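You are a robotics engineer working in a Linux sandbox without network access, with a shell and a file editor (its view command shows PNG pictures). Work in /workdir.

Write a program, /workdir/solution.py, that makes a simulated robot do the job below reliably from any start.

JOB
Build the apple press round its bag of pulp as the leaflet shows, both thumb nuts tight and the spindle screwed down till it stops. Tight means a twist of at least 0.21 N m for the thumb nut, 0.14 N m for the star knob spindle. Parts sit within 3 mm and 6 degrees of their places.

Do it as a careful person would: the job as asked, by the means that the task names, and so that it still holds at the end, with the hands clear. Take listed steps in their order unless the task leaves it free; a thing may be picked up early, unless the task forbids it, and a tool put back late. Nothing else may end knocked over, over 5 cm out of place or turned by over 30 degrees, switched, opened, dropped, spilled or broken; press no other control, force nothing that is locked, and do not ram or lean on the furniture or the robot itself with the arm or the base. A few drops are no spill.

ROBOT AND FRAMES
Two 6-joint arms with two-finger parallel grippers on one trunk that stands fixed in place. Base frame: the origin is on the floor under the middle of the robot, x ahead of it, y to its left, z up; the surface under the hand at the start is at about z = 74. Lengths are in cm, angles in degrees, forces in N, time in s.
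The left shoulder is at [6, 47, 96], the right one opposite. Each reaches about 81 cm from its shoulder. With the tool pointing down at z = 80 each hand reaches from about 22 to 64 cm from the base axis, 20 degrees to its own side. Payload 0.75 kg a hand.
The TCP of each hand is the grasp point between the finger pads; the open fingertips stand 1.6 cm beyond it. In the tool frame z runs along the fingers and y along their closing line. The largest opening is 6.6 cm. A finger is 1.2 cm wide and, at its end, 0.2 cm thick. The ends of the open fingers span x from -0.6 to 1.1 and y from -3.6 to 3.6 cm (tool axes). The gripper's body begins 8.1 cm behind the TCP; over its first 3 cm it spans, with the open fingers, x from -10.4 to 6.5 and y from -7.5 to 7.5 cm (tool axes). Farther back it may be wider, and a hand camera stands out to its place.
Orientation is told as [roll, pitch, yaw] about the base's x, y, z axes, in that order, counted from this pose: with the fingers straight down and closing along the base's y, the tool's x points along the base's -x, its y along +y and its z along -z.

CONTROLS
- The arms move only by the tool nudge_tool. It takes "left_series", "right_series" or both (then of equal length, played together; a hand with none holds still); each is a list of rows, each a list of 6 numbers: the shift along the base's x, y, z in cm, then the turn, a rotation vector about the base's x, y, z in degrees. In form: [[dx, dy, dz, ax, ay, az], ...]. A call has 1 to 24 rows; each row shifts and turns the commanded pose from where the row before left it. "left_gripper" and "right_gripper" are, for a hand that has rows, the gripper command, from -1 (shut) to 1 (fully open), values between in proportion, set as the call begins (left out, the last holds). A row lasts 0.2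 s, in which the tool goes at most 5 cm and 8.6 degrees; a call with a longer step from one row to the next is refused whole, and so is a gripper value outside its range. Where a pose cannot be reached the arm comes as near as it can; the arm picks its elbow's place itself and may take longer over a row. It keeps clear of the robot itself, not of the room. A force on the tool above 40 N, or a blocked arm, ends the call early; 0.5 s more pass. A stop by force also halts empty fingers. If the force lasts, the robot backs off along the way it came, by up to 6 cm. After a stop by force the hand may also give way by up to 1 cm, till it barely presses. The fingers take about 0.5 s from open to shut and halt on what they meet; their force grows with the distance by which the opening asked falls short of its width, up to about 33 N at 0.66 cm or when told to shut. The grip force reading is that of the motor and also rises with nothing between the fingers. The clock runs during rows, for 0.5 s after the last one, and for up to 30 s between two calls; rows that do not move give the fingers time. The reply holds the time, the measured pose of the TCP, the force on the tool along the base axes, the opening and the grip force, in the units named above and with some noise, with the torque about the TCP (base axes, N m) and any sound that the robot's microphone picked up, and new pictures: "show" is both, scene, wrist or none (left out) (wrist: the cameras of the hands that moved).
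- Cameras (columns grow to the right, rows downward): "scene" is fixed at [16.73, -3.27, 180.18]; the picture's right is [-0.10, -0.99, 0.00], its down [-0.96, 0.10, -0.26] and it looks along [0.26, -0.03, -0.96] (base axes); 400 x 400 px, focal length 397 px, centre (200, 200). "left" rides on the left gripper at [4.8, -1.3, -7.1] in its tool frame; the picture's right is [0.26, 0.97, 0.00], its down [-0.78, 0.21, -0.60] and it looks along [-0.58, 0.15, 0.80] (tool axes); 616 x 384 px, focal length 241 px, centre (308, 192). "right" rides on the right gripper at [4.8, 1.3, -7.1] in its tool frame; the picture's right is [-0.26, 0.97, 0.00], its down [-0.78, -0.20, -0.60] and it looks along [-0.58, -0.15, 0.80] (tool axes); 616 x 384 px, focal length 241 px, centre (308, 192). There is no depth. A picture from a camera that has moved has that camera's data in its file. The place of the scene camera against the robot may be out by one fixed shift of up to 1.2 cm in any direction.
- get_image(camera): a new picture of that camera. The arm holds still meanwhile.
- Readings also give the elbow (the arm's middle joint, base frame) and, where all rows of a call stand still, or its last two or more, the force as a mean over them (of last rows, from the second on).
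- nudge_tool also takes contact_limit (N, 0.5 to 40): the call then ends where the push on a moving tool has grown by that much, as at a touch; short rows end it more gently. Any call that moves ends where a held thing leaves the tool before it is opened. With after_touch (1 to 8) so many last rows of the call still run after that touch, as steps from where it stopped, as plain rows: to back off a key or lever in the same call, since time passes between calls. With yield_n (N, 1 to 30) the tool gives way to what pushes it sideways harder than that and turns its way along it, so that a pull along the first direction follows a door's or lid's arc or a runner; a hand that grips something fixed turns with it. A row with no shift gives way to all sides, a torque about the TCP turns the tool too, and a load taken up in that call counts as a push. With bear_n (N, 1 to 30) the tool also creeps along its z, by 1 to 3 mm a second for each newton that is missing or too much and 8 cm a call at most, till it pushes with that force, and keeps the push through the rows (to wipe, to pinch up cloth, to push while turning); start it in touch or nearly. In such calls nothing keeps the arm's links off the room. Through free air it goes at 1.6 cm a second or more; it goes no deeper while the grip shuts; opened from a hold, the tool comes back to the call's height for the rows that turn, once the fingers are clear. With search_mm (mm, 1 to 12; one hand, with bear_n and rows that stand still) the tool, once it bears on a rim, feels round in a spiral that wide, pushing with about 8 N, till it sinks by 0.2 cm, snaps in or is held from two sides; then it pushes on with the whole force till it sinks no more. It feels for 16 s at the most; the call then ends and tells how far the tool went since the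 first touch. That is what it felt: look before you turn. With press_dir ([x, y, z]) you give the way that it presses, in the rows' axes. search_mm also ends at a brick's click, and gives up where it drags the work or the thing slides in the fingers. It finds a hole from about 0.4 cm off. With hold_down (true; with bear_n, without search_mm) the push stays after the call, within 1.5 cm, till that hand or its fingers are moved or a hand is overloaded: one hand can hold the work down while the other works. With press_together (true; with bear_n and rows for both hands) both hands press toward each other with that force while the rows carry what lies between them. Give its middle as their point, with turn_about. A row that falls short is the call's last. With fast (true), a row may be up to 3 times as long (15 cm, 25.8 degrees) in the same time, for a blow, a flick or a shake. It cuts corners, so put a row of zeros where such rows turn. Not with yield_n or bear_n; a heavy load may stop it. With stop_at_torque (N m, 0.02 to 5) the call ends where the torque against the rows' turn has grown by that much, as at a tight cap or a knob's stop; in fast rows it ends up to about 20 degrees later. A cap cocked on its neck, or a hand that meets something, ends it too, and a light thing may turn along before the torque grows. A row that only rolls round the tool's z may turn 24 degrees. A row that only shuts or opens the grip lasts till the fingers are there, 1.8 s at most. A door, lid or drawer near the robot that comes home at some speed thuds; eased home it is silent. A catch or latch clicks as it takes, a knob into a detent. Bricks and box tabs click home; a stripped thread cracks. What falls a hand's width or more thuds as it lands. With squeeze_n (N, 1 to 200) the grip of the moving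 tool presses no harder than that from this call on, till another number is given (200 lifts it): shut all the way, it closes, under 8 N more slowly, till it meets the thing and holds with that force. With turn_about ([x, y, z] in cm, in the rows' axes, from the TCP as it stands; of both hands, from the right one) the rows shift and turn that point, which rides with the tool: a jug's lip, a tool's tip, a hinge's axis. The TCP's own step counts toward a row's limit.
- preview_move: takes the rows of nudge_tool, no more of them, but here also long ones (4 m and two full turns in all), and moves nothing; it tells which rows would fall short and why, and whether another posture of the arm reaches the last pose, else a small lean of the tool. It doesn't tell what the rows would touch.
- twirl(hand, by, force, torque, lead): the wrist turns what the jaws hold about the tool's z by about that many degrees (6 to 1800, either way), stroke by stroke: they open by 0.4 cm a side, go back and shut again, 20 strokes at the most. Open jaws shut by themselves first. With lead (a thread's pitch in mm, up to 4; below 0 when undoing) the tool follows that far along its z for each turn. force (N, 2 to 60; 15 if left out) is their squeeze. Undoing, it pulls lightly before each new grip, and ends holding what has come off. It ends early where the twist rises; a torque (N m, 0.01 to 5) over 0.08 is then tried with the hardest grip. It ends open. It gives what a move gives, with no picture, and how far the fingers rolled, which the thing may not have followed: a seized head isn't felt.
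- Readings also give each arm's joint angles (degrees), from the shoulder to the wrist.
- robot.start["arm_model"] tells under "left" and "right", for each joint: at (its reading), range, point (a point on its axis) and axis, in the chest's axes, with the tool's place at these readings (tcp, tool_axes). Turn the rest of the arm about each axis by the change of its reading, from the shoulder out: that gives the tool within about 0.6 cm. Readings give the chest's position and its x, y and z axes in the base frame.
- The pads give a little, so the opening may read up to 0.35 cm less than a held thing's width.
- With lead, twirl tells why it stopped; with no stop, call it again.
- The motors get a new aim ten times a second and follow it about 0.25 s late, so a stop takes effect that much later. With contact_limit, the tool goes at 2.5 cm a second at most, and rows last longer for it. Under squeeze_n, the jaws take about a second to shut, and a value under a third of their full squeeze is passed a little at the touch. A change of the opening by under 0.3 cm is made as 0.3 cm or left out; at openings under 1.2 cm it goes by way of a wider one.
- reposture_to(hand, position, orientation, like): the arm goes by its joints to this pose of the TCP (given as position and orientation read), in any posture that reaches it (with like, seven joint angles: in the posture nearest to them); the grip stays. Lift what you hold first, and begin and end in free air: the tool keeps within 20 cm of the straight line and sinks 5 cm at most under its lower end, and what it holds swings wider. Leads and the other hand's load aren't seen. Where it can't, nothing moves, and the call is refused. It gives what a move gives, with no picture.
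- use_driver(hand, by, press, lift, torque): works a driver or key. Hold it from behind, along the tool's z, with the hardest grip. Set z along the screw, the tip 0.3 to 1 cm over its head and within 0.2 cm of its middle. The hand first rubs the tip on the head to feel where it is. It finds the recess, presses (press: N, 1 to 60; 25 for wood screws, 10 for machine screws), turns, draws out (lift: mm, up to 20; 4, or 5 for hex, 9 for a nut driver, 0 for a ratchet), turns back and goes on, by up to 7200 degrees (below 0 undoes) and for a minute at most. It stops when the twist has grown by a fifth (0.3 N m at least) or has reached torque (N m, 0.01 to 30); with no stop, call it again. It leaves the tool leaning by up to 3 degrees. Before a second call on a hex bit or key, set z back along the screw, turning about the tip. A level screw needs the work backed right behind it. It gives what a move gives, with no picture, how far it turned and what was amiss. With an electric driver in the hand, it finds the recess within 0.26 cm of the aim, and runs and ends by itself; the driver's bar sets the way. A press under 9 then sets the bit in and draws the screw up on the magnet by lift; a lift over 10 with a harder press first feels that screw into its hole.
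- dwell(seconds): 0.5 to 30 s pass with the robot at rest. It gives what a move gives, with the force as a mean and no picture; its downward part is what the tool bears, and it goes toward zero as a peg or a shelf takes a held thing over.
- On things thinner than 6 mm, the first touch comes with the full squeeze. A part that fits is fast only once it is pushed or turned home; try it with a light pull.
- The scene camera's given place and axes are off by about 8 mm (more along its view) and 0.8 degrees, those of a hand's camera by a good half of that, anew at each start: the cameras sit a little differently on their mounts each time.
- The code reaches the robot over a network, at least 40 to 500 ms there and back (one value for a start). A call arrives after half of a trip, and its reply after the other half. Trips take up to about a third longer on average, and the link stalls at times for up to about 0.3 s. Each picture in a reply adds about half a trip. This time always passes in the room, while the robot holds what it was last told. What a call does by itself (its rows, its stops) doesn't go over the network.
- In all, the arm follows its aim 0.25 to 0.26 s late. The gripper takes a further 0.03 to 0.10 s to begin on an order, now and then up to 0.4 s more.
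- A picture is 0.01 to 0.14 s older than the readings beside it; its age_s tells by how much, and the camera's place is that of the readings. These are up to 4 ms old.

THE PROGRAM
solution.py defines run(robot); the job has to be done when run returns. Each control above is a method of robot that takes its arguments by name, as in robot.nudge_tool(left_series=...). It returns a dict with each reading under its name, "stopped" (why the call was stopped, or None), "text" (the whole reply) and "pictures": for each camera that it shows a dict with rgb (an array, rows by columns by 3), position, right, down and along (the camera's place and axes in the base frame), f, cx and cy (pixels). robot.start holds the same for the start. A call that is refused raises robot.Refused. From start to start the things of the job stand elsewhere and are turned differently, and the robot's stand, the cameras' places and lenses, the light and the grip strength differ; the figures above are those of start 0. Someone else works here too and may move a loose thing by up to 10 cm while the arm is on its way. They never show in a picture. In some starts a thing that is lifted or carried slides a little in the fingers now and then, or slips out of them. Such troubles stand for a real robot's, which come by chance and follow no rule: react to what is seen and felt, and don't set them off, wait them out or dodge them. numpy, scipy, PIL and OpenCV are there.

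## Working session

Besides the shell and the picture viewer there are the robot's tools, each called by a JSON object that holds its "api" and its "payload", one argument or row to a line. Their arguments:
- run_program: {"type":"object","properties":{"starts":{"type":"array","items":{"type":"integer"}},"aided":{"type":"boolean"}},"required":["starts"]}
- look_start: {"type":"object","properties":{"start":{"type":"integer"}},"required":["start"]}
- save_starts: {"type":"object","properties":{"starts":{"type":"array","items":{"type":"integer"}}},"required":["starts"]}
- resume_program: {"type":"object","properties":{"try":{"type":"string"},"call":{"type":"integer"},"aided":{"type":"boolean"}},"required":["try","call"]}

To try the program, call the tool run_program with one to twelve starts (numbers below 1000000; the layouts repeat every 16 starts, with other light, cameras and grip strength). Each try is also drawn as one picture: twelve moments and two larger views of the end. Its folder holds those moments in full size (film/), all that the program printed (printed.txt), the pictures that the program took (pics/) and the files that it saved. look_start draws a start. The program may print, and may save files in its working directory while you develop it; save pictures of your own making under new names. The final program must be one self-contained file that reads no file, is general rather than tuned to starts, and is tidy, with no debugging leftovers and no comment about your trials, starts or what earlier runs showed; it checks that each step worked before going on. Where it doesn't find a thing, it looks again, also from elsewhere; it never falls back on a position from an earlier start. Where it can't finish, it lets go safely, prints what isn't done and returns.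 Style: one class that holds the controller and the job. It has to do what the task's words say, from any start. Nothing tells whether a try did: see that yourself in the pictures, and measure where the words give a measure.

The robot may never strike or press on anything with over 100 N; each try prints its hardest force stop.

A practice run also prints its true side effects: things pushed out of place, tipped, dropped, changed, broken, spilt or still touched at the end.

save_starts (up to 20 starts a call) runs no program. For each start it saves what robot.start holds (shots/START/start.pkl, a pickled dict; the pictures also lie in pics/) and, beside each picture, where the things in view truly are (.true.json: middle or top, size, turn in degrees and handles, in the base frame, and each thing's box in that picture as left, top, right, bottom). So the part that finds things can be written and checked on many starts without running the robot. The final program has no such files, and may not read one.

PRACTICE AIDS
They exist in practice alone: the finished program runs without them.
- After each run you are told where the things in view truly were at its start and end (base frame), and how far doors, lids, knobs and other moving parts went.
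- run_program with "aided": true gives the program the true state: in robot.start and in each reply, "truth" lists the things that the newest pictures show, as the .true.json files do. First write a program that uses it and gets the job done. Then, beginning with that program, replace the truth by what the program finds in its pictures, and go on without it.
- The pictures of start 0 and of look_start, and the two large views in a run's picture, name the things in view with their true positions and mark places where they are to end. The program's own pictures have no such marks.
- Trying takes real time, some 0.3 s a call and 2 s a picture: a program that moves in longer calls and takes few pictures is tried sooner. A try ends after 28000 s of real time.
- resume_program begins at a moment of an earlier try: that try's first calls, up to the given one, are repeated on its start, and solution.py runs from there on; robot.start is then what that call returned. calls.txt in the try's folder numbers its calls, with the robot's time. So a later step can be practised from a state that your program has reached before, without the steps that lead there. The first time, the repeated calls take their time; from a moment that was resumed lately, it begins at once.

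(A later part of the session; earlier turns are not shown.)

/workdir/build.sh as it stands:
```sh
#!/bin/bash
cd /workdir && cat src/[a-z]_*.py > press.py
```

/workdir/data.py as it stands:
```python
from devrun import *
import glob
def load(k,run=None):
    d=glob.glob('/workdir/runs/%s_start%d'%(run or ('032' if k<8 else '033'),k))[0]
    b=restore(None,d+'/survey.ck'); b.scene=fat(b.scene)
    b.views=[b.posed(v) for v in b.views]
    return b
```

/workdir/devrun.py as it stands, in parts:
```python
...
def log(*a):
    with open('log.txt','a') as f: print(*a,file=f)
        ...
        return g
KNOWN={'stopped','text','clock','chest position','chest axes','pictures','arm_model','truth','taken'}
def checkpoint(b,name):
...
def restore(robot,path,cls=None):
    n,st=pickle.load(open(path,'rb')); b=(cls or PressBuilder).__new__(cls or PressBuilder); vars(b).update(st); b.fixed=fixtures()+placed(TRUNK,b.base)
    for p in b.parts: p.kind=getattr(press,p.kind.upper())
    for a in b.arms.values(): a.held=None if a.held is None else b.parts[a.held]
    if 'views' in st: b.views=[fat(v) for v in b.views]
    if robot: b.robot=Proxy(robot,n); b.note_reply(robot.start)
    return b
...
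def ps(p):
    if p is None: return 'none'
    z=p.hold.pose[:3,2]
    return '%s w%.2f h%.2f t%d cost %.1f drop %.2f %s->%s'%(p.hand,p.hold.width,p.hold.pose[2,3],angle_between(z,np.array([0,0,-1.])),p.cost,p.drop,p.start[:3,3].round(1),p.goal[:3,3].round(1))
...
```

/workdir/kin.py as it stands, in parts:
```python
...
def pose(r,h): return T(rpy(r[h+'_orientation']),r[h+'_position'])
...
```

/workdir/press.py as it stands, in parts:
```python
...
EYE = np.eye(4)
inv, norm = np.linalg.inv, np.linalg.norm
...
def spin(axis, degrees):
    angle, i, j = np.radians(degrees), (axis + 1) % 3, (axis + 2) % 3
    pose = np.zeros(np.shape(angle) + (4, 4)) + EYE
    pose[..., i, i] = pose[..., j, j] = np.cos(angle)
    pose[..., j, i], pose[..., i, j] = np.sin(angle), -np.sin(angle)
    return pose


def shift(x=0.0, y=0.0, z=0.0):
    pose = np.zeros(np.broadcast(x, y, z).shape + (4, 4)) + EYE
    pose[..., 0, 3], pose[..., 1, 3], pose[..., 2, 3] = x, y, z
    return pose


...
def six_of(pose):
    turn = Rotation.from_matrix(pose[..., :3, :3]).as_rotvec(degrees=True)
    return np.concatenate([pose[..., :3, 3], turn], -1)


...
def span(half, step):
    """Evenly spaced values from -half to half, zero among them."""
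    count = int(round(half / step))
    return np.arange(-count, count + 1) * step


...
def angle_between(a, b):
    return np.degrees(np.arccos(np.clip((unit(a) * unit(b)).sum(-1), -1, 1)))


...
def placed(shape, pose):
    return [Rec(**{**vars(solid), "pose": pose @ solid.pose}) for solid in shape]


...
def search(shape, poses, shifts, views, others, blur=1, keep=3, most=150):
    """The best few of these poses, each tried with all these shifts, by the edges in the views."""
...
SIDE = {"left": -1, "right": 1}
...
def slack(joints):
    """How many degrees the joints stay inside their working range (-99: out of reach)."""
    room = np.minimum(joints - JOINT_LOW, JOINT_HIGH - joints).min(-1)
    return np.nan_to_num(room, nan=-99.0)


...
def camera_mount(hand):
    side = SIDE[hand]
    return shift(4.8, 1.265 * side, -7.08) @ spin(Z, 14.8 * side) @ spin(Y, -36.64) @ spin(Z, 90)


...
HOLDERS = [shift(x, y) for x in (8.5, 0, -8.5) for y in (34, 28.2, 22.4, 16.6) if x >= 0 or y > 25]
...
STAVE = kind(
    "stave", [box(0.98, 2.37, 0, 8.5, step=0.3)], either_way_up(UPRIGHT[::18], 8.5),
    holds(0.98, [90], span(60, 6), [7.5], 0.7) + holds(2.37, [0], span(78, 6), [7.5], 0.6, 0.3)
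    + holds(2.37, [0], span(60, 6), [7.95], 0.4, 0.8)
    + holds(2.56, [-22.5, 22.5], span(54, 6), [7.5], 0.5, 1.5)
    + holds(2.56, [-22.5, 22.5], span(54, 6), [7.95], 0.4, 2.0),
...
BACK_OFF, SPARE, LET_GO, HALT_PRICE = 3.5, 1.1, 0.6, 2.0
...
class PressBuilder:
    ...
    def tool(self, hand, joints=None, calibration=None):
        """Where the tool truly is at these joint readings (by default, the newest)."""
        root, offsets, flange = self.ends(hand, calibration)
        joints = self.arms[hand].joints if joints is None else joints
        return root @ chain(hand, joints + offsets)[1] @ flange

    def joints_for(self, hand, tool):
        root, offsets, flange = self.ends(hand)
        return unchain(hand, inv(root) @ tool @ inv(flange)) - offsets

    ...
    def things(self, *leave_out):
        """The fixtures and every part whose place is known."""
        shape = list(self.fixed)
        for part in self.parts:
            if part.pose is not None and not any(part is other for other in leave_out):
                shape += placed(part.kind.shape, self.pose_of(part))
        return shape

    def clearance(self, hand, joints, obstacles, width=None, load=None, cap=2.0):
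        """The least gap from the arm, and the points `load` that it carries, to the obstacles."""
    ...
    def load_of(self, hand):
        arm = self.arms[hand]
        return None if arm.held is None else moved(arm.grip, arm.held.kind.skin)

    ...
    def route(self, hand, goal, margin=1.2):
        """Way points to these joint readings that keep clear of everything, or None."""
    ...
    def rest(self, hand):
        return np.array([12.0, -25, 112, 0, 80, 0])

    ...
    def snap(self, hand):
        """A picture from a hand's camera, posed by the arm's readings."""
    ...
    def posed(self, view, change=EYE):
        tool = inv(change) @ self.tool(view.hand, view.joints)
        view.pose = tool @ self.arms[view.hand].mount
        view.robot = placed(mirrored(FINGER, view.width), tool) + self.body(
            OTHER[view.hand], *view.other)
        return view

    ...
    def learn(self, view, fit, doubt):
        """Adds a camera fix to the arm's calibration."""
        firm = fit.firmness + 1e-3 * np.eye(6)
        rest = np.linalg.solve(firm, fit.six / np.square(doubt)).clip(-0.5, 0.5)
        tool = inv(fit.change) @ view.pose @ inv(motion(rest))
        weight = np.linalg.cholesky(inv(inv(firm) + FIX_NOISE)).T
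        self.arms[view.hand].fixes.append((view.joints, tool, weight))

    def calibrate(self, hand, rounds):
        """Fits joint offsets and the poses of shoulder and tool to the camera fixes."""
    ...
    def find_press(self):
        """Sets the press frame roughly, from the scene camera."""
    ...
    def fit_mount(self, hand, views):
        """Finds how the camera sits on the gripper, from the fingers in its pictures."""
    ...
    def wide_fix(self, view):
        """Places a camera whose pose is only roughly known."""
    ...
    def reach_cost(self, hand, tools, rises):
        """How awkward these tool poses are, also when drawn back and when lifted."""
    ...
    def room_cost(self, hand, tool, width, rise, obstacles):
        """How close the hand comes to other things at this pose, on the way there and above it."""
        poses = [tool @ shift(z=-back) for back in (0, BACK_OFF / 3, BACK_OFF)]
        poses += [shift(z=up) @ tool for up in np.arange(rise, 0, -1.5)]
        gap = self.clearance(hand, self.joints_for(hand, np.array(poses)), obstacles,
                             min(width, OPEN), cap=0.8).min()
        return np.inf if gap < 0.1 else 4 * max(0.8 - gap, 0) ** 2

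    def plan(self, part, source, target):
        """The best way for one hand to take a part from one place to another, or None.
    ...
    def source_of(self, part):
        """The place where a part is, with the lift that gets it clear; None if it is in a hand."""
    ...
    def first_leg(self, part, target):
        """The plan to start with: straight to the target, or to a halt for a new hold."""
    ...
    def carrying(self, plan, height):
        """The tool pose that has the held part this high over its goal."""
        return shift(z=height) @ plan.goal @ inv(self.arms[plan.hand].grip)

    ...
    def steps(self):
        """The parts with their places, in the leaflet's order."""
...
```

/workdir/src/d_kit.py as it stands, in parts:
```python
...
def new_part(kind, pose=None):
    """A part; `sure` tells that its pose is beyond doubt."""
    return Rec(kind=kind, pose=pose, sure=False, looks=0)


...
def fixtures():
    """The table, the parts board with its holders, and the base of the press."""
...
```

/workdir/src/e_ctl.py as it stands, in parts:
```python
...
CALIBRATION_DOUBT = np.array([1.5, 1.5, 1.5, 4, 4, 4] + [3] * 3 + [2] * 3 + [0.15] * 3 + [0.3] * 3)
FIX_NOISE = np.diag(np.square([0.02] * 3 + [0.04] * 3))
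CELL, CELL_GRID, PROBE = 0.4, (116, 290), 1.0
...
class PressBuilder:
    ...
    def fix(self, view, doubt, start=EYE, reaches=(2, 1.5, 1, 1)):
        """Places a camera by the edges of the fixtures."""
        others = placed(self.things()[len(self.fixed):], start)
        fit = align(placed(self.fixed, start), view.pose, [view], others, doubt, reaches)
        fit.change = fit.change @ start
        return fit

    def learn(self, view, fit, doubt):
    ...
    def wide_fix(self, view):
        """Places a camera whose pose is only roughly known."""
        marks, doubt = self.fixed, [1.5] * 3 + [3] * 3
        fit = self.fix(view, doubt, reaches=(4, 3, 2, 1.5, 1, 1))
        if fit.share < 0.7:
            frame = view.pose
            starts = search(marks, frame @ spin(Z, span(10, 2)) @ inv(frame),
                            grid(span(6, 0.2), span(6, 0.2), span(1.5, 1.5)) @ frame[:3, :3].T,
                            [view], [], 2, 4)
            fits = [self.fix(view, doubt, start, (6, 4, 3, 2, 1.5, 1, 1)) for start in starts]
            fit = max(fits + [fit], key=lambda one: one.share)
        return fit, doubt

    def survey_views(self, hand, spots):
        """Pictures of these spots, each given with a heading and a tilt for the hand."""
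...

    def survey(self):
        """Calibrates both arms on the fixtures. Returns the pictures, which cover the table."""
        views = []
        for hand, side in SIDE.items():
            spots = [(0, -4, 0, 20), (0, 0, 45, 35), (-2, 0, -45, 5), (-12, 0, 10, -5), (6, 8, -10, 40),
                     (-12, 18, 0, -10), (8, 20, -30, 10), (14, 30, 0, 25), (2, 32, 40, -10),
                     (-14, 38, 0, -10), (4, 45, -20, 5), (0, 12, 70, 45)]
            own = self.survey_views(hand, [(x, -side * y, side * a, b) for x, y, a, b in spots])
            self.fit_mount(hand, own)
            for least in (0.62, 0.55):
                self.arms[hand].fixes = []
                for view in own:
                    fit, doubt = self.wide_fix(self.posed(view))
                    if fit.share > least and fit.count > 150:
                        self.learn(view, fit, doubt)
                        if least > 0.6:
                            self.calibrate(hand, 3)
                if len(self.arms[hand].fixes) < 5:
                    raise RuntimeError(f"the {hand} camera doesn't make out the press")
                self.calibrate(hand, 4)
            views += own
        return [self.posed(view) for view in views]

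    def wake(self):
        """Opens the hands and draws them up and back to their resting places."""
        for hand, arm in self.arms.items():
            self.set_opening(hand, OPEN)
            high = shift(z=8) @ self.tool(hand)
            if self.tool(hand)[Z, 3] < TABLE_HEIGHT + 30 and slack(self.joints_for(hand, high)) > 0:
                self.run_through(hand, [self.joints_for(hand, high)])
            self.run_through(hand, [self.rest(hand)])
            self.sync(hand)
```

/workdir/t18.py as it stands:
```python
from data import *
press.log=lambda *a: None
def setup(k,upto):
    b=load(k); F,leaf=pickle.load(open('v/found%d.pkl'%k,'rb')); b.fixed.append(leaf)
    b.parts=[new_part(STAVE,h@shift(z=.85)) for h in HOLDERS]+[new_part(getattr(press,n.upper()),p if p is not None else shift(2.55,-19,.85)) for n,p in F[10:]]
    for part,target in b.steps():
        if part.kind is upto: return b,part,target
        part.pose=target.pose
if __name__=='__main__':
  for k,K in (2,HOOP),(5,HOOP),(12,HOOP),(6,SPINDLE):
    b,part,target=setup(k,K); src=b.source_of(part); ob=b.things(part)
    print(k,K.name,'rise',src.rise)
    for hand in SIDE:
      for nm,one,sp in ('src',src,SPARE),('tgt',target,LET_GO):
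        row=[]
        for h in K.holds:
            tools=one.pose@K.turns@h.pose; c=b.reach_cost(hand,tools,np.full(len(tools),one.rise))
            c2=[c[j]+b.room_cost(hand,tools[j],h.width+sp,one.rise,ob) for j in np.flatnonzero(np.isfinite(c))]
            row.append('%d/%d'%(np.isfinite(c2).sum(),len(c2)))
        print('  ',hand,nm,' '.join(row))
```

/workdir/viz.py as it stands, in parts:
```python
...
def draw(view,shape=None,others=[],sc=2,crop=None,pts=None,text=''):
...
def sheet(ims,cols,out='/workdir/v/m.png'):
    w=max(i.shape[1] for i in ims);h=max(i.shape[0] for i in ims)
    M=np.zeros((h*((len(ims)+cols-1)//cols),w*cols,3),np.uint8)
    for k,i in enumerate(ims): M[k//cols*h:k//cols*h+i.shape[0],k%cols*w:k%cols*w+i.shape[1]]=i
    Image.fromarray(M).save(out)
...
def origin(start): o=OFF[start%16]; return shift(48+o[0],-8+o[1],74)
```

```bash
cd /workdir && cat runs/035_start0/calls.txt | cut -c1-150 | sed -n '8,20p;40,50p'; python - <<'E'
from devrun import *
import glob,json
ims=[]
for f in sorted(glob.glob('runs/035_start0/pics/*.png'))[3:]:
    im=np.array(Image.open(f).convert('RGB')); im=cv2.resize(im,None,fx=.6,fy=.6); cv2.putText(im,f.split('/')[-1],(3,14),0,.5,(255,255,0),1); ims.append(im)
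sheet(ims,4)
E
```

```text
8 17.1 s reposture_to
9 17.3 s get_image
10 25.8 s nudge_tool
11 27.9 s nudge_tool
12 28.8 s reposture_to
13 29.0 s get_image
14 31.1 s nudge_tool
15 32.0 s reposture_to
16 32.2 s get_image
17 34.9 s nudge_tool
18 35.7 s reposture_to
19 35.9 s get_image
20 38.2 s nudge_tool
40 65.6 s get_image
41 68.8 s nudge_tool
42 69.6 s reposture_to
43 69.8 s get_image
44 75.0 s nudge_tool
45 75.8 s reposture_to
46 76.0 s get_image
47 81.7 s nudge_tool
48 82.9 s nudge_tool
49 83.8 s reposture_to
```

View /workdir/v/m.png

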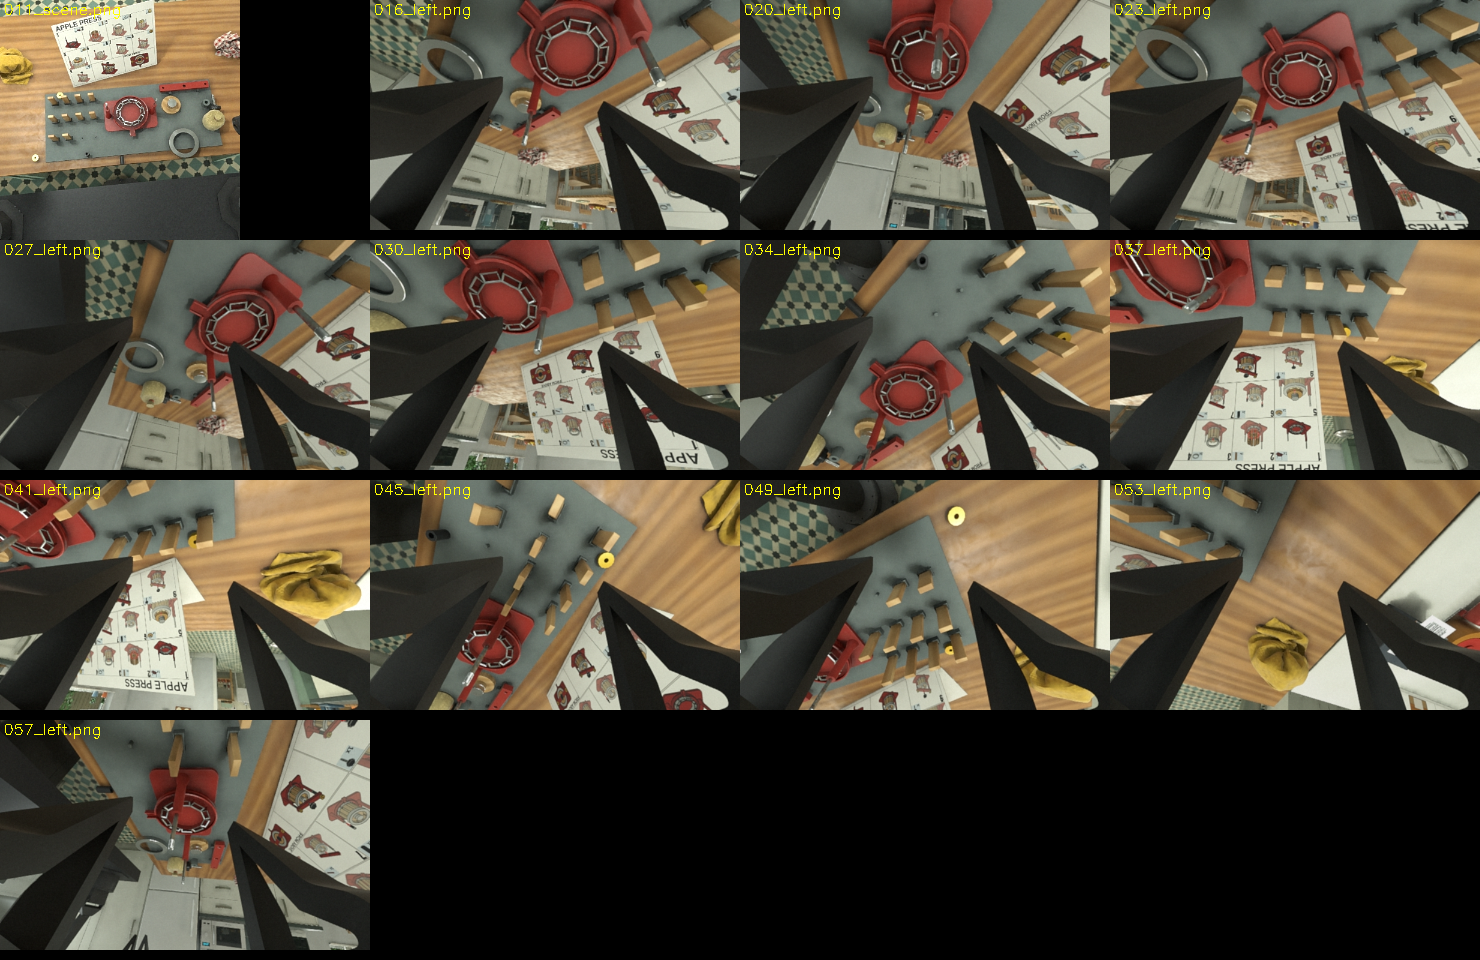

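```bash
cd /workdir && cat > t21.py <<'E'
from devrun import *
import glob,json
press.log=lambda *a: None
def pic(f):
    j=json.load(open(f[:-4]+'.json')); j['rgb']=np.array(Image.open(f).convert('RGB')); return j
class Fake:
    def __init__(s,d,k):
        s.start=pickle.load(open('shots/%d/start.pkl'%(k%16),'rb')); s.files=sorted(glob.glob(d+'/pics/*.png'),key=lambda f:int(f.split('/')[-1].split('_')[0]))[3:]
    def get_image(s,camera):
        f=next(f for f in s.files if camera in f.split('/')[-1]); s.files.remove(f); return {'pictures':{camera:pic(f)}}
def replay(d,k):
    b=PressBuilder(Fake(d,k))
    for h in SIDE: b.arms[h].joints=b.rest(h); b.arms[h].width=6.6
    b.find_press(); return b
if __name__=='__main__':
    b=replay('runs/035_start0',0); print(six_of(inv(b.base)))
    own=[b.snap('left') for _ in range(12)]
    b.fit_mount('left',own); print(six_of(inv(camera_mount('left'))@b.arms['left'].mount))
    ims=[]
    for v in own:
        fit,doubt=b.wide_fix(b.posed(v)); print(round(fit.share,2),fit.count,six_of(inv(v.pose)@fit.change@v.pose))
        if fit.share>.62 and fit.count>150: b.learn(v,fit,doubt); b.calibrate('left',3)
        ims.append(draw(v,placed(b.fixed,fit.change),[],sc=.8))
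    sheet(ims,3)
E
export OMP_NUM_THREADS=1 OPENBLAS_NUM_THREADS=1; python t21.py
```

```text
[ 47.19 -11.08  74.     0.     0.    -0.51]
[ 0.09 -0.16  0.27 -0.22  0.02  0.08]
0.58 387 [ 2.19 -0.36 -0.9  -1.17  2.53 -2.49]
0.42 378 [ 3.52 -1.73  1.61 -0.56 -0.31 -0.03]
0.63 401 [ 2.21 -0.22 -0.36 -1.93  2.58 -2.87]
0.75 412 [-0.59 -0.44  0.18 -0.36  1.29  0.15]
0.75 285 [-0.56 -0.28  0.16 -0.    0.56  0.15]
0.71 484 [-0.12 -0.02  0.12  0.01  0.63 -0.03]
0.76 298 [ 0.02  0.01  0.08  0.15  0.17 -0.03]
0.71 206 [-0.06  0.06  0.01  0.28  0.09  0.01]
0.75 427 [-0.   -0.09  0.07 -0.14  0.   -0.07]
0.73 322 [ 0.14 -0.08  0.   -0.07 -0.05  0.06]
0.76 99 [ 0.2  -0.04  0.28  0.09 -0.53 -0.2 ]
0.71 433 [-0.06  0.04  0.04 -0.01  0.13 -0.1 ]
```

```bash
cd /workdir && python - <<'E'
p='src/e_ctl.py'; s=open(p).read()
old=s[s.index("    def survey(self):"):s.index("    def wake(self):")]
new='''    def first_calibration(self, hand, views):
        """Calibrates an arm from scratch, trusting the best fixes first. Tells whether that worked."""
        arm = self.arms[hand]
        arm.calibration = np.zeros(18)
        self.fit_mount(hand, views)
        for spread in 0.03, 0.08, 0.14:
            fits = [self.wide_fix(self.posed(view)) for view in views]
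            shares = np.array([fit.share * (fit.count > 150) for fit in fits])
            arm.fixes = []
            for k in np.flatnonzero(shares >= max(shares.max() - spread, min(0.55, shares.max()))):
                self.learn(views[k], fits[k], WIDE_DOUBT)
            self.calibrate(hand, 4)
            log("calibration", hand, shares, len(arm.fixes))  #dbg
        return (shares > 0.58).sum() >= 6

    def survey(self):
        """Calibrates both arms on the fixtures. Returns the pictures, which cover the table."""
        views = []
        for hand, side in SIDE.items():
            for turn in 0, 12, -12:
                own = self.survey_views(hand, [(x, -side * y, side * heading + turn, tilt)
                                               for x, y, heading, tilt in SURVEY])
                if self.first_calibration(hand, own):
                    break
                self.arms[hand].calibration = np.zeros(18)
            else:
                raise LookupError(f"the {hand} camera doesn't make out the press")
            views += own
        return [self.posed(view) for view in views]

'''
s=s.replace(old,new)
s=s.replace('''        marks, doubt = self.fixed, [1.5] * 3 + [3] * 3
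        fit = self.fix(view, doubt, reaches''','''        fit = self.fix(view, WIDE_DOUBT, reaches''')
s=s.replace("starts = search(marks, frame @ spin(Z, span(10, 2))","starts = search(self.fixed, frame @ spin(Z, span(10, 2))")
s=s.replace("fits = [self.fix(view, doubt, start, (6,","fits = [self.fix(view, WIDE_DOUBT, start, (6,")
s=s.replace("        return fit, doubt\n","        return fit\n")
s=s.replace("FIX_NOISE =","WIDE_DOUBT = [1.5] * 3 + [3] * 3\nSURVEY = [(0, -4, 0, 20), (0, 0, 45, 35), (-2, 0, -45, 5), (-12, 0, 10, -5), (6, 8, -10, 40),\n          (-12, 18, 0, -10), (8, 20, -30, 10), (14, 30, 0, 25), (2, 32, 40, -10),\n          (-14, 38, 0, -10), (4, 45, -20, 5), (0, 12, 70, 45)]\nFIX_NOISE =")
open(p,'w').write(s)
E
./build.sh; cat > t22.py <<'E'
from data import *
press.log=lambda *a: None
rng=np.random.default_rng(int(sys.argv[1]))
for k in map(int,sys.argv[1:]):
    b=load(k); good={id(v):v.pose.copy() for v in b.views}; out=[]
    b.parts=[new_part(STAVE,h@shift(z=.85)) for h in HOLDERS]
    a=rng.uniform(0,7); b.base=shift(3.5*np.cos(a),3.5*np.sin(a))@spin(Z,rng.normal(0,1))@inv(origin(k)); t=time.time()
    for h in SIDE:
        own=[v for v in b.views if v.hand==h]; ok=b.first_calibration(h,own)
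        e=np.array([norm(six_of(inv(good[id(v)])@b.posed(v).pose)[:3]) for v in own])
        out.append('%s %d err %.2f %.2f'%(ok,len(b.arms[h].fixes),np.median(e),e.max()))
    print(k,out,round(time.time()-t),flush=True)
E
export OMP_NUM_THREADS=1 OPENBLAS_NUM_THREADS=1; (python t22.py 0 1 2 3 4 5 6 7 > v/o1.txt &  python t22.py 8 9 10 11 12 13 14 15 > v/o2.txt; wait); cat v/o1.txt v/o2.txt
```

```text
0 ['True 11 err 0.00 0.01', 'True 7 err 0.01 0.02'] 26
1 ['True 9 err 0.01 0.01', 'True 8 err 0.01 0.01'] 24
2 ['True 9 err 0.01 0.02', 'True 7 err 0.00 0.01'] 19
3 ['True 10 err 0.00 0.01', 'True 7 err 0.01 0.02'] 23
4 ['True 11 err 0.00 0.01', 'True 8 err 0.03 0.09'] 22
5 ['True 9 err 0.01 0.01', 'True 8 err 0.00 0.01'] 17
6 ['True 10 err 0.00 0.00', 'True 5 err 0.09 0.24'] 20
7 ['True 10 err 0.01 0.03', 'True 8 err 0.01 0.02'] 22
8 ['True 10 err 0.00 0.00', 'True 8 err 0.01 0.03'] 20
9 ['True 10 err 0.01 0.01', 'True 7 err 0.01 0.02'] 26
10 ['True 10 err 0.00 0.00', 'True 8 err 0.06 0.08'] 19
11 ['True 9 err 0.00 0.00', 'True 6 err 0.04 0.16'] 19
12 ['True 9 err 0.00 0.01', 'True 8 err 0.05 0.13'] 17
13 ['True 9 err 0.00 0.01', 'True 7 err 0.02 0.03'] 24
14 ['True 10 err 0.00 0.01', 'True 5 err 0.04 0.10'] 18
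15 ['True 11 err 0.00 0.01', 'True 7 err 0.00 0.00'] 21
```

```bash
cd /workdir && sed -i 's/for spread in 0.03, 0.08, 0.14:/for spread in 0.03, 0.1, 0.3:/' src/e_ctl.py && ./build.sh; ./lf 035 6 "STEP 11" 12 200;  tail -5 runs/035_start6/calls.txt; ./lf 035 9 "STEP 5" 8 200; ./lf 035 2 "STEP 17" 200 200 | grep -B3 -A8 "TROUBLE" | head -30; ls runs/035_start6/*.ck runs/035_start6/film
```

```text
STEP 11 bag 691
MOVE bag right w2.35 h8.12 t36 cost 2.9 drop 0.00 [ -6.9 -38.1   1. ]->[0.  0.  3.5]
part [-0.16 -0.02 -0.02 -0.23  0.21 -0.  ] 0.64 73
at [ 0.09 -0.18 -0.  ] [ 0.06 -0.06 -0.  ] shut 2.33 2.35 [-0.02  0.06  0.03]
lift [-0.04 -0.1   0.03] 2.33 [-0.1  0.3 -7.4]
  ! 511 nudge_tool stopped in row 8 (right hand): the held thing left the tool; the commanded pose is now the measured one {'stopped in row 8 (right hand)': 'the held thing left the tool; the commande
TROUBLE the right arm stopped short: stopped in row 8 (right hand): the held thing left the tool; the commanded pose is now the measured one
TROUBLE there is no place left to look from
TROUBLE there is no place left to look from
TROUBLE there is no place left to look from
TROUBLE there is no place left to look from
TROUBLE there is no place left to look from
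521 1051.9 s dwell
522 1053.5 s dwell
523 1055.1 s dwell
524 1056.8 s dwell
525 1058.4 s dwell
STEP 5 stave 553
MOVE stave left w2.37 h9.03 t36 cost 5.4 drop 0.70 [ 0.  28.2  0.8]->[0.  5.3 3.5]
part [ 0.   -0.04  0.01 -0.18  0.01 -0.43] 0.86 92
at [ 0.02  0.11 -0.04] [ 0.02  0.08 -0.01] shut 2.3 2.37 [-0.03 -0.06  0.  ]
lift [-0.03  0.05 -0.06] 2.3 [ 0.1  0.3 -3.3]
TROUBLE there is no free way for the left arm
MOVE stave left w2.40 h9.03 t35 cost 2.8 drop 0.70 [0.  5.3 3.5]->[0.  5.3 3.5]
TROUBLE there is no free way for the left arm
part [ 0.02 -0.02  0.01 -0.13  0.2   0.  ] 0.71 73
Z 18 [-0.01 -9.79 16.88]
  ! 1290 nudge_tool stopped in row 19 (right hand): the held thing left the tool; the commanded pose is now the measured one {'stopped in row 19 (right hand)': 'the held thing left the tool; the comma
TROUBLE the right arm stopped short: stopped in row 19 (right hand): the held thing left the tool; the commanded pose is now the measured one
ARC right 126 11 18.00000000035271
part [-0.01 -0.01 -0.02 -0.02  0.07  0.  ] 0.73 72
Z 0 [-0.02 -9.8  16.86]
  ! 1308 nudge_tool stopped in row 7 (right hand): the torque grew by the amount asked; the commanded pose is now the measured one {'stopped in row 7 (right hand)': 'the torque grew by the amount aske
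stroke [-0.06 -0.   -0.  ] w 2.92 2.76 turned 29 tw 0.01 -0.04 [-6.2 -3.6  0.9] [-0.03 -0.38 -0.  ] stopped in row 7 (right hand): the torque grew by the amount asked; the commanded pose is now the me
part [-0.02 -0.01  0.05 -0.32 -0.11  0.  ] 0.69 73
Z 1 [-0.04 -9.81 16.92]
  ! 1314 nudge_tool stopped in row 7 (right hand): the torque grew by the amount asked; the commanded pose is now the measured one {'stopped in row 7 (right hand)': 'the torque grew by the amount aske
--
ARC right 126 11 48.00000000010319
part [-0.02  0.01  0.02  0.22  0.05  0.  ] 0.43 86
Z 0 [ 0.06 -0.03 14.8 ]
TROUBLE the spindle isn't on its thread
TROUBLE there is no place left to look from
TROUBLE there is no place left to look from
TROUBLE there is no place left to look from
TROUBLE there is no place left to look from
TROUBLE there is no place left to look from
TROUBLE there is no place left to look from
TROUBLE there is no place left to look from
TROUBLE there is no place left to look from
TROUBLE there is no place left to look from
TROUBLE there is no place left to look from
Traceback (most recent call last):
  File "/workdir/devrun.py", line 44, in run
    try: f(robot)
runs/035_start6/step10.ck
runs/035_start6/step9.ck
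runs/035_start6/stock.ck

runs/035_start6/film:
00_0s.png
01_39s.png
02_76s.png
03_108s.png
04_163s.png
05_255s.png
06_357s.png
07_500s.png
08_691s.png
09_811s.png
10_951s.png
11_1059s.png
```

```bash
cd /workdir && sed -i 's/b.fixed=fixtures()+placed(TRUNK,b.base)$/b.fixed=fixtures()+placed(TRUNK,b.base)+(b.fixed[-1:] if len(b.parts)>15 else [])/' devrun.py && cat > t23.py <<'E'
from devrun import *
press.log=lambda *a: None
def state(run,k,n):
    b=restore(None,'runs/%s_start%d/stock.ck'%(run,k))
    for i,(part,target) in enumerate(b.steps()):
        if i==n: return b,part,target
        part.pose=target.pose
if __name__=='__main__':
    b,part,target=state('035',9,5); plan=b.first_leg(part,target); print(ps(plan))
    arm=b.arms['left']; part.pose=plan.start; arm.joints=b.joints_for('left',shift(z=b.source_of(part).rise)@plan.start@plan.hold.pose); arm.held=part; arm.grip=inv(plan.hold.pose); arm.width=2.3
    goal=b.joints_for('left',b.carrying(plan,target.rise)); print(arm.joints,goal,slack(goal))
    th=b.things(part); print(b.clearance('left',np.array([arm.joints,goal]),th,load=b.load_of('left')))
    for nm,J in ('src',arm.joints),('goal',goal):
      print(nm,[(float(b.clearance('left',j,th,load=b.load_of('left'))[0].round(2)),int(slack(j))) for j in [b.joints_for('left',shift(z=z)@b.tool('left',J)) for z in (1,2,4,6,8,12)]])
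    for m in 1.2,.6: t=time.time(); print(m,b.route('left',goal,m),time.time()-t)
    b,part,target=state('035',11,2); ob=b.things(part)
    for hand in SIDE:
        row=[]
        for h in STAVE.holds:
          for d in target.drops:
            tools=shift(z=d)@target.pose@STAVE.turns@h.pose; c=b.reach_cost(hand,tools,np.full(len(tools),target.rise-d))
            for j in np.flatnonzero(np.isfinite(c)):
                c2=b.room_cost(hand,tools[j],h.width+LET_GO,target.rise-d,ob)
                row.append((round(c[j]+c2+h.price+d,1),h.width,d,int(angle_between(h.pose[:3,2],-EYE[2,:3])),int(j)))
        print(hand,len(row),[tuple(map(float,r)) for r in sorted(row)[:8]])
    print(b.fixed[-1].pose)
E
export OMP_NUM_THREADS=1 OPENBLAS_NUM_THREADS=1; python t23.py
```

```text
left w2.37 h8.97 t42 cost 5.4 drop 0.70 [ 0.  28.2  0.8]->[0.  5.3 3.5]
[ 56.49  23.06 109.46 -66.55  36.98 106.54] [ 49.95  47.75  58.63  32.75  44.23 -56.96] 18.245026187435244
[1.08 0.72]
src [(2.0, 25), (2.0, 26), (2.0, 28), (2.0, 30), (2.0, 32), (2.0, 37)]
goal [(0.72, 18), (0.72, 19), (0.72, 20), (0.72, 21), (1.85, 22), (2.0, 18)]
1.2 None 2.211254835128784
0.6 [array([ 58.5 ,   2.77, 112.28, -51.86,  48.54,  87.61]), array([ 49.56,  36.69,  65.22,  30.58,  48.07, -53.84]), array([ 49.95,  47.75,  58.63,  32.75,  44.23, -56.96])] 0.32447147369384766
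left 55 [(8.4, 2.56, 0.7, 54.0, 1.0), (10.2, 2.56, 0.7, 48.0, 1.0), (11.1, 2.56, 0.7, 48.0, 0.0), (inf, 2.37, 0.0, 48.0, 0.0), (inf, 2.37, 0.0, 48.0, 0.0), (inf, 2.37, 0.0, 48.0, 1.0), (inf, 2.37, 0.0, 48.0, 1.0), (inf, 2.37, 0.0, 54.0, 0.0)]
right 57 [(inf, 0.98, 0.0, 18.0, 0.0), (inf, 0.98, 0.0, 24.0, 0.0), (inf, 0.98, 0.0, 30.0, 0.0), (inf, 0.98, 0.0, 36.0, 0.0), (inf, 0.98, 0.0, 42.0, 0.0), (inf, 0.98, 0.4, 18.0, 0.0), (inf, 0.98, 0.4, 24.0, 0.0), (inf, 0.98, 0.4, 30.0, 0.0)]
[[ 0.99  0.15 -0.   20.18]
 [-0.15  0.99  0.   -7.64]
 [ 0.   -0.    1.    0.17]
 [ 0.    0.    0.    1.  ]]
```

```bash
cd /workdir && cat > t24.py <<'E'
from t18 import *
def options(b,part,target,hand):
    ob=b.things(part); row=[]
    for h in STAVE.holds:
      for d in target.drops:
        tools=shift(z=d)@target.pose@STAVE.turns[:2]@h.pose; c=b.reach_cost(hand,tools,np.full(len(tools),target.rise-d))
        for j in np.flatnonzero(np.isfinite(c)):
            poses=[tools[j]@shift(z=-k) for k in (0,1.2,3.5)]+[shift(z=u)@tools[j] for u in np.arange(target.rise-d,0,-1.5)]
            J=b.joints_for(hand,np.array(poses)); w=h.width+LET_GO
            g=b.clearance(hand,J,ob,w,cap=.8).min()
            if g>-.3: row.append((round(c[j]+h.price+d+4*max(.8-g,0)**2,1),round(g,2),hand[0],h.width,d,int(angle_between(h.pose[:3,2],-EYE[2,:3])),int(J[0,2])))
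    return row
for k in map(int,sys.argv[1:]):
    b,part,target=setup(k,STAVE)
    for i,(part,target) in enumerate(b.steps()):
        if i>4: break
        r=sorted(options(b,part,target,'left')+options(b,part,target,'right'))
        print(k,i,len(r),' | '.join('%.1f g%.2f %s w%.1f d%.1f t%d q%d'%x for x in r[:4]),flush=True); part.pose=target.pose
E
export OMP_NUM_THREADS=1 OPENBLAS_NUM_THREADS=1; (python t24.py 11 4 14 > v/o1.txt &  python t24.py 1 13 > v/o2.txt; wait); cat v/o1.txt v/o2.txt
```

```text
11 0 48 4.9 g0.63 l w2.4 d0.0 t60 q47 | 4.9 g0.80 l w2.4 d0.0 t60 q45 | 5.0 g0.80 l w2.4 d0.0 t60 q48 | 5.1 g0.75 l w2.4 d0.4 t60 q47
11 1 96 5.5 g0.20 r w2.6 d0.7 t42 q58 | 6.0 g0.23 r w2.6 d0.7 t36 q48 | 6.2 g-0.09 r w2.4 d0.4 t48 q59 | 6.3 g-0.09 r w2.4 d0.4 t42 q51
11 2 29 8.1 g0.03 l w2.6 d0.0 t54 q45 | 8.1 g0.05 l w2.6 d0.0 t54 q48 | 8.1 g0.06 l w2.6 d0.7 t54 q45 | 8.2 g0.06 l w2.6 d0.4 t54 q45
11 3 87 5.9 g-0.09 r w2.4 d0.4 t42 q55 | 5.9 g-0.04 r w2.4 d0.7 t42 q55 | 6.1 g-0.06 r w2.6 d0.0 t42 q54 | 6.1 g0.00 r w2.6 d0.0 t42 q55
11 4 174 1.3 g0.68 r w1.0 d0.0 t36 q71 | 1.5 g0.44 r w1.0 d0.0 t30 q65 | 1.5 g0.70 r w1.0 d0.0 t36 q72 | 1.6 g0.34 r w1.0 d0.0 t24 q59
4 0 38 5.7 g0.80 l w2.4 d0.0 t60 q43 | 5.8 g0.63 l w2.4 d0.0 t60 q44 | 5.8 g0.80 l w2.4 d0.0 t60 q44 | 5.8 g0.80 l w2.4 d0.0 t60 q45
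4 1 95 5.5 g0.20 r w2.6 d0.7 t42 q59 | 5.9 g0.23 r w2.6 d0.7 t36 q49 | 6.2 g-0.09 r w2.4 d0.4 t48 q59 | 6.3 g-0.09 r w2.4 d0.4 t42 q52
4 2 24 8.7 g0.03 l w2.6 d0.0 t54 q43 | 8.7 g0.05 l w2.6 d0.0 t54 q45 | 8.8 g0.06 l w2.6 d0.7 t54 q42 | 8.9 g0.06 l w2.6 d0.4 t54 q43
4 3 86 5.8 g-0.04 r w2.4 d0.7 t42 q56 | 5.9 g-0.09 r w2.4 d0.4 t42 q56 | 6.1 g-0.18 r w2.4 d0.0 t42 q56 | 6.1 g-0.06 r w2.6 d0.0 t42 q55
4 4 170 1.3 g0.68 r w1.0 d0.0 t36 q72 | 1.5 g0.44 r w1.0 d0.0 t30 q66 | 1.6 g0.70 r w1.0 d0.0 t36 q73 | 1.6 g0.80 r w1.0 d0.0 t42 q76
14 0 69 5.4 g0.63 l w2.4 d0.0 t60 q45 | 5.4 g0.80 l w2.4 d0.0 t60 q44 | 5.4 g0.80 l w2.4 d0.0 t60 q46 | 5.5 g0.80 l w2.4 d0.0 t60 q45
14 1 95 5.5 g0.20 r w2.6 d0.7 t42 q60 | 5.6 g0.23 r w2.6 d0.7 t36 q51 | 6.1 g-0.09 r w2.4 d0.4 t42 q54 | 6.1 g-0.04 r w2.4 d0.7 t42 q53
14 2 28 8.4 g0.03 l w2.6 d0.0 t54 q44 | 8.4 g0.05 l w2.6 d0.0 t54 q46 | 8.5 g0.06 l w2.6 d0.7 t54 q43 | 8.6 g0.06 l w2.6 d0.4 t54 q44
14 3 97 5.7 g-0.04 r w2.4 d0.7 t42 q57 | 5.8 g-0.09 r w2.4 d0.4 t42 q57 | 6.0 g-0.18 r w2.4 d0.0 t42 q58 | 6.0 g-0.06 r w2.6 d0.0 t42 q57
14 4 178 1.3 g0.68 r w1.0 d0.0 t36 q72 | 1.5 g0.44 r w1.0 d0.0 t30 q67 | 1.5 g0.70 r w1.0 d0.0 t36 q74 | 1.6 g0.34 r w1.0 d0.0 t24 q61
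1 0 129 1.5 g0.80 l w2.4 d0.0 t36 q58 | 1.8 g0.80 l w2.4 d0.0 t42 q65 | 1.9 g0.80 l w2.4 d0.0 t36 q61 | 1.9 g0.80 l w2.4 d0.4 t36 q58
1 1 183 5.4 g0.18 l w1.0 d0.7 t18 q42 | 5.6 g0.20 r w2.6 d0.7 t42 q57 | 6.2 g0.23 r w2.6 d0.7 t36 q47 | 6.6 g-0.09 r w2.4 d0.4 t48 q53
1 2 117 4.6 g0.11 l w2.4 d0.7 t30 q53 | 4.9 g0.03 l w2.4 d0.7 t36 q63 | 5.3 g-0.08 l w2.4 d0.4 t36 q63 | 5.4 g-0.15 l w2.4 d0.0 t36 q63
1 3 160 2.2 g0.37 l w1.0 d0.4 t12 q51 | 2.2 g0.44 l w1.0 d0.7 t12 q51 | 2.5 g0.19 l w1.0 d0.0 t12 q51 | 4.1 g0.80 l w1.0 d0.0 t6 q37
1 4 299 1.4 g0.68 r w1.0 d0.0 t36 q66 | 1.6 g0.44 r w1.0 d0.0 t30 q61 | 1.6 g0.70 r w1.0 d0.0 t36 q67 | 1.7 g0.80 r w1.0 d0.0 t42 q70
13 0 106 2.8 g0.80 r w2.4 d0.0 t48 q53 | 2.9 g0.80 r w2.4 d0.0 t42 q50 | 2.9 g0.80 r w2.4 d0.0 t48 q53 | 3.0 g0.80 r w2.4 d0.0 t42 q49
13 1 117 5.0 g0.03 r w2.4 d0.7 t36 q59 | 5.0 g0.23 r w2.6 d0.7 t36 q63 | 5.1 g0.11 r w2.4 d0.7 t30 q49 | 5.1 g0.24 r w2.6 d0.7 t30 q53
13 2 87 3.1 g0.37 r w1.0 d0.4 t12 q45 | 3.1 g0.44 r w1.0 d0.7 t12 q45 | 3.4 g0.19 r w1.0 d0.0 t12 q46 | 7.0 g0.03 r w2.6 d0.0 t48 q52
13 3 114 4.9 g0.03 r w2.4 d0.7 t36 q60 | 4.9 g0.11 r w2.4 d0.7 t30 q50 | 5.3 g-0.08 r w2.4 d0.4 t36 q60 | 5.5 g-0.15 r w2.4 d0.0 t36 q61
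13 4 237 1.3 g0.37 r w1.0 d0.0 t12 q58 | 1.3 g0.68 r w1.0 d0.0 t36 q83 | 1.4 g0.33 r w1.0 d0.0 t18 q66 | 1.4 g0.44 r w1.0 d0.0 t30 q78
```

```bash
cd /workdir && ./lf 035 10 "STEP 15" 30 120 | grep -v "^watch"; for k in 1 4; do ./lf 035 $k "STEP 12" 20 120 | grep -v "^watch"| awk '/STEP 13/{exit} 1'; done;  ./lf 035 1 "STEP 11" 20 120 | grep -v "^watch"| awk '/STEP 12/{exit} 1'; awk '/STEP 15/{f=1} f' runs/035_start10/log.txt | grep "\[s" | head -4
```

```text
STEP 15 beam 883
MOVE beam right w3.20 h1.56 t36 cost 6.7 drop 0.00 [ 10.8 -26.    2. ]->[ 0.   0.  15.3]
part [-0.24 -0.08  0.02 -0.27  0.23 -0.41] 0.77 140
at [-0.05  0.1  -0.14] [-0.02  0.05 -0.12] shut 3.17 3.2 [ 0.15 -0.03  0.26]
lift [0.15 0.05 0.73] 3.17 [12.6  1.4 -5.8]
grip [-0.39  0.11 -0.1  -0.19 -0.55 -0.01] 0.73 195
enter [0. 0. 0.] [ 0.02 -0.03 -0.47] [12.9  8.3  0.8]
enter [ 0.01 -0.02  0.  ] [ 0.    0.13 -0.36] [7.  3.2 5.5]
enter [0.01 0.06 0.  ] [-0.02  0.08 -0.42] [ 1.6 -1.9  2. ]
enter [-0.    0.11  0.  ] [-0.02  0.08 -0.4 ] [6.6 1.8 5.7]
grip [ 0.11  0.02 -0.01 -1.37 -0.53 -1.08] 0.76 224
enter [0. 0. 0.] [ 0.02  0.13 -0.37] [10.5  4.3  1.9]
enter [0.01 0.08 0.  ] [-0.05  0.01 -0.43] [6.4 2.  7.4]
enter [-0.02  0.08  0.  ] [-0.05  0.01 -0.48] [11.3  4.7  1.9]
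enter [-0.05  0.09  0.  ] [-0.03  0.1  -0.34] [ 4.8 -0.6  8.3]
grip [ 0.05 -0.01  0.03  0.01 -0.66 -0.16] 0.77 221
enter [0. 0. 0.] [-0.06  0.04 -0.43] [13.6  7.7 -0.9]
enter [-0.04  0.02  0.  ] [-0.03  0.09 -0.34] [ 4.1  1.1 -0.3]
enter [-0.05  0.08  0.  ] [-0.05  0.07 -0.38] [6.7 1.2 4.1]
enter [-0.08  0.12  0.  ] [-0.04  0.01 -0.41] [4.2 0.2 3.7]
TROUBLE the beam doesn't go in
MOVE beam right w3.27 h1.87 t37 cost 2.9 drop 0.00 [ 0.   0.  15.3]->[ 0.   0.  15.3]
grip [ 0.    0.    0.   -0.11  0.11  0.03] 0.78 218
enter [0. 0. 0.] [0.14 0.16 0.71] [ 7.5  5.3 -3.8]
grip [-0.01 -0.    0.01 -0.09 -0.4  -0.12] 0.76 204
seat [ 0.02 -0.08  0.05] [ 1.5  0.7 -0.7]
part [-0.03  0.08 -0.03 -0.22  0.43 -0.07] 0.79 249
CHECKPOINT step15 886 cpu 97 clock 1486.8
STEP 12 plate 876
MOVE plate right w4.00 h3.96 t30 cost 1.8 drop 0.00 [  2.6 -19.    0.9]->[0.  0.  9.3]
part [-0.13 -0.12 -0.06  0.03  0.35  0.  ] 0.75 109
at [-0.14  0.08 -0.16] [ 0.03  0.05 -0.09] shut 3.88 4.0 [-0.09 -0.1  -0.01]
lift [0.23 0.15 0.4 ] 3.88 [-0.7 -1.1 -5.4]
grip [-0.08  0.07  0.19 -0.48  0.89  0.34] 0.71 218
enter [0. 0. 0.] [-0.04 -0.02 -0.44] [1.6 2.  1.5]
enter [-0.02 -0.01  0.  ] [-0.09 -0.06 -0.42] [1.3 1.6 1.9]
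enter [-0.07 -0.05  0.  ] [-0.01  0.05 -0.39] [0.3 1.2 1.2]
enter [-0.08 -0.02  0.  ] [-0.05  0.05 -0.45] [1.5 1.7 1.2]
grip [ 0.   -0.01 -0.01  0.07 -0.03 -0.03] 0.71 216
enter [0. 0. 0.] [ 0.06  0.07 -0.01] [0.5 0.  0.8]
grip [ 0.1   0.03 -0.09  0.43 -1.52 -0.32] 0.76 126
seat [0.08 0.02 0.29] [1.5 2.2 1.8]
grip [-0.01 -0.    0.02  0.05 -0.27 -0.02] 0.83 116
seat [-0.13 -0.15 -0.1 ] [ -8.  -10.7   2.2]
part [-0.08 -0.12 -0.08  0.6  -0.33  0.  ] 0.76 144
CHECKPOINT step12 865 cpu 105 clock 1312.6
STEP 12 plate 773
MOVE plate right w4.00 h3.96 t30 cost 1.7 drop 0.00 [  2.6 -19.    0.9]->[0.  0.  9.3]
part [-0.08 -0.1  -0.03  0.04  0.4   0.  ] 0.78 117
at [-0.05  0.01 -0.04] [-0.05  0.01 -0.04] shut 3.93 4.0 [0.01 0.12 0.06]
lift [ 0.1  -0.08  0.17] 3.93 [ 5.4  2.8 -5.3]
grip [-0.16  0.02  0.15 -0.22  0.95  0.14] 0.73 211
enter [0. 0. 0.] [-0.09  0.06 -0.41] [1.1 1.  0.8]
enter [-0.06  0.04  0.  ] [-0.   -0.15 -0.37] [1.4 2.9 1.5]
enter [-0.06 -0.05  0.  ] [-0.03 -0.01 -0.42] [1.4 1.4 2.5]
enter [-0.07 -0.06  0.  ] [ 0.01 -0.06 -0.36] [0.7 1.1 1.5]
grip [-0.    0.02  0.   -0.11  0.02  0.05] 0.71 212
enter [0. 0. 0.] [-0.06  0.05 -0.05] [1.2 2.1 1.2]
grip [-0.01  0.03 -0.02  0.16 -0.13 -0.15] 0.77 110
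seat [ 0.05 -0.14  0.02] [1.1 1.7 0.7]
part [ 0.04 -0.14 -0.08 -0.53 -0.14  0.01] 0.73 149
CHECKPOINT step12 743 cpu 95 clock 1107.9
STEP 11 bag 823
MOVE bag right w2.35 h8.12 t36 cost 3.2 drop 0.00 [-11.2 -36.    0.9]->[0.  0.  3.5]
part [-0.12  0.02  0.01  0.31 -0.18  0.  ] 0.64 76
at [-0.12  0.05 -0.09] [-0.07  0.01 -0.06] shut 2.36 2.35 [0.01 0.03 0.08]
lift [ 0.04  0.04 -0.01] 2.36 [-1.1 -0.5 -7.5]
grip [-0.13 -0.06 -0.14  0.38  0.52 -0.23] 0.55 123
enter [0. 0. 0.] [ 0.09 -0.05 -0.26] [2.5 3.  0.1]
grip [ 0.07  0.02  0.17  0.18  0.06 -0.14] 0.53 69
seat [0.13 0.14 0.6 ] [-0.9 -0.2  3.7]
grip [-0.   -0.   -0.03  0.28  0.07 -0.2 ] 0.51 66
grip [-0.   -0.   -0.03  0.28  0.07 -0.2 ] 0.51 66
seat [0.16 0.1  0.6 ] [0.4 2.1 4.4]
grip [-0.05  0.   -0.14 -0.27 -0.42  0.22] 0.52 120
grip [-0.05  0.   -0.14 -0.27 -0.42  0.22] 0.52 120
enter [0. 0. 0.] [-0.03  0.   -0.05] [ 1.3  2.5 -0.8]
grip [ 0.08 -0.    0.19  0.97  0.99 -0.75] 0.56 62
seat [ 0.17 -0.16  0.06] [1.2 1.6 1.8]
part [ 0.09  0.06 -0.05 -0.99  0.63  0.  ] 0.63 96
CHECKPOINT step11 811 cpu 103 clock 1244.7
  [s93 call 789]
  [s94 call 811]
  [s95 call 831]
  [s96 call 851]
```

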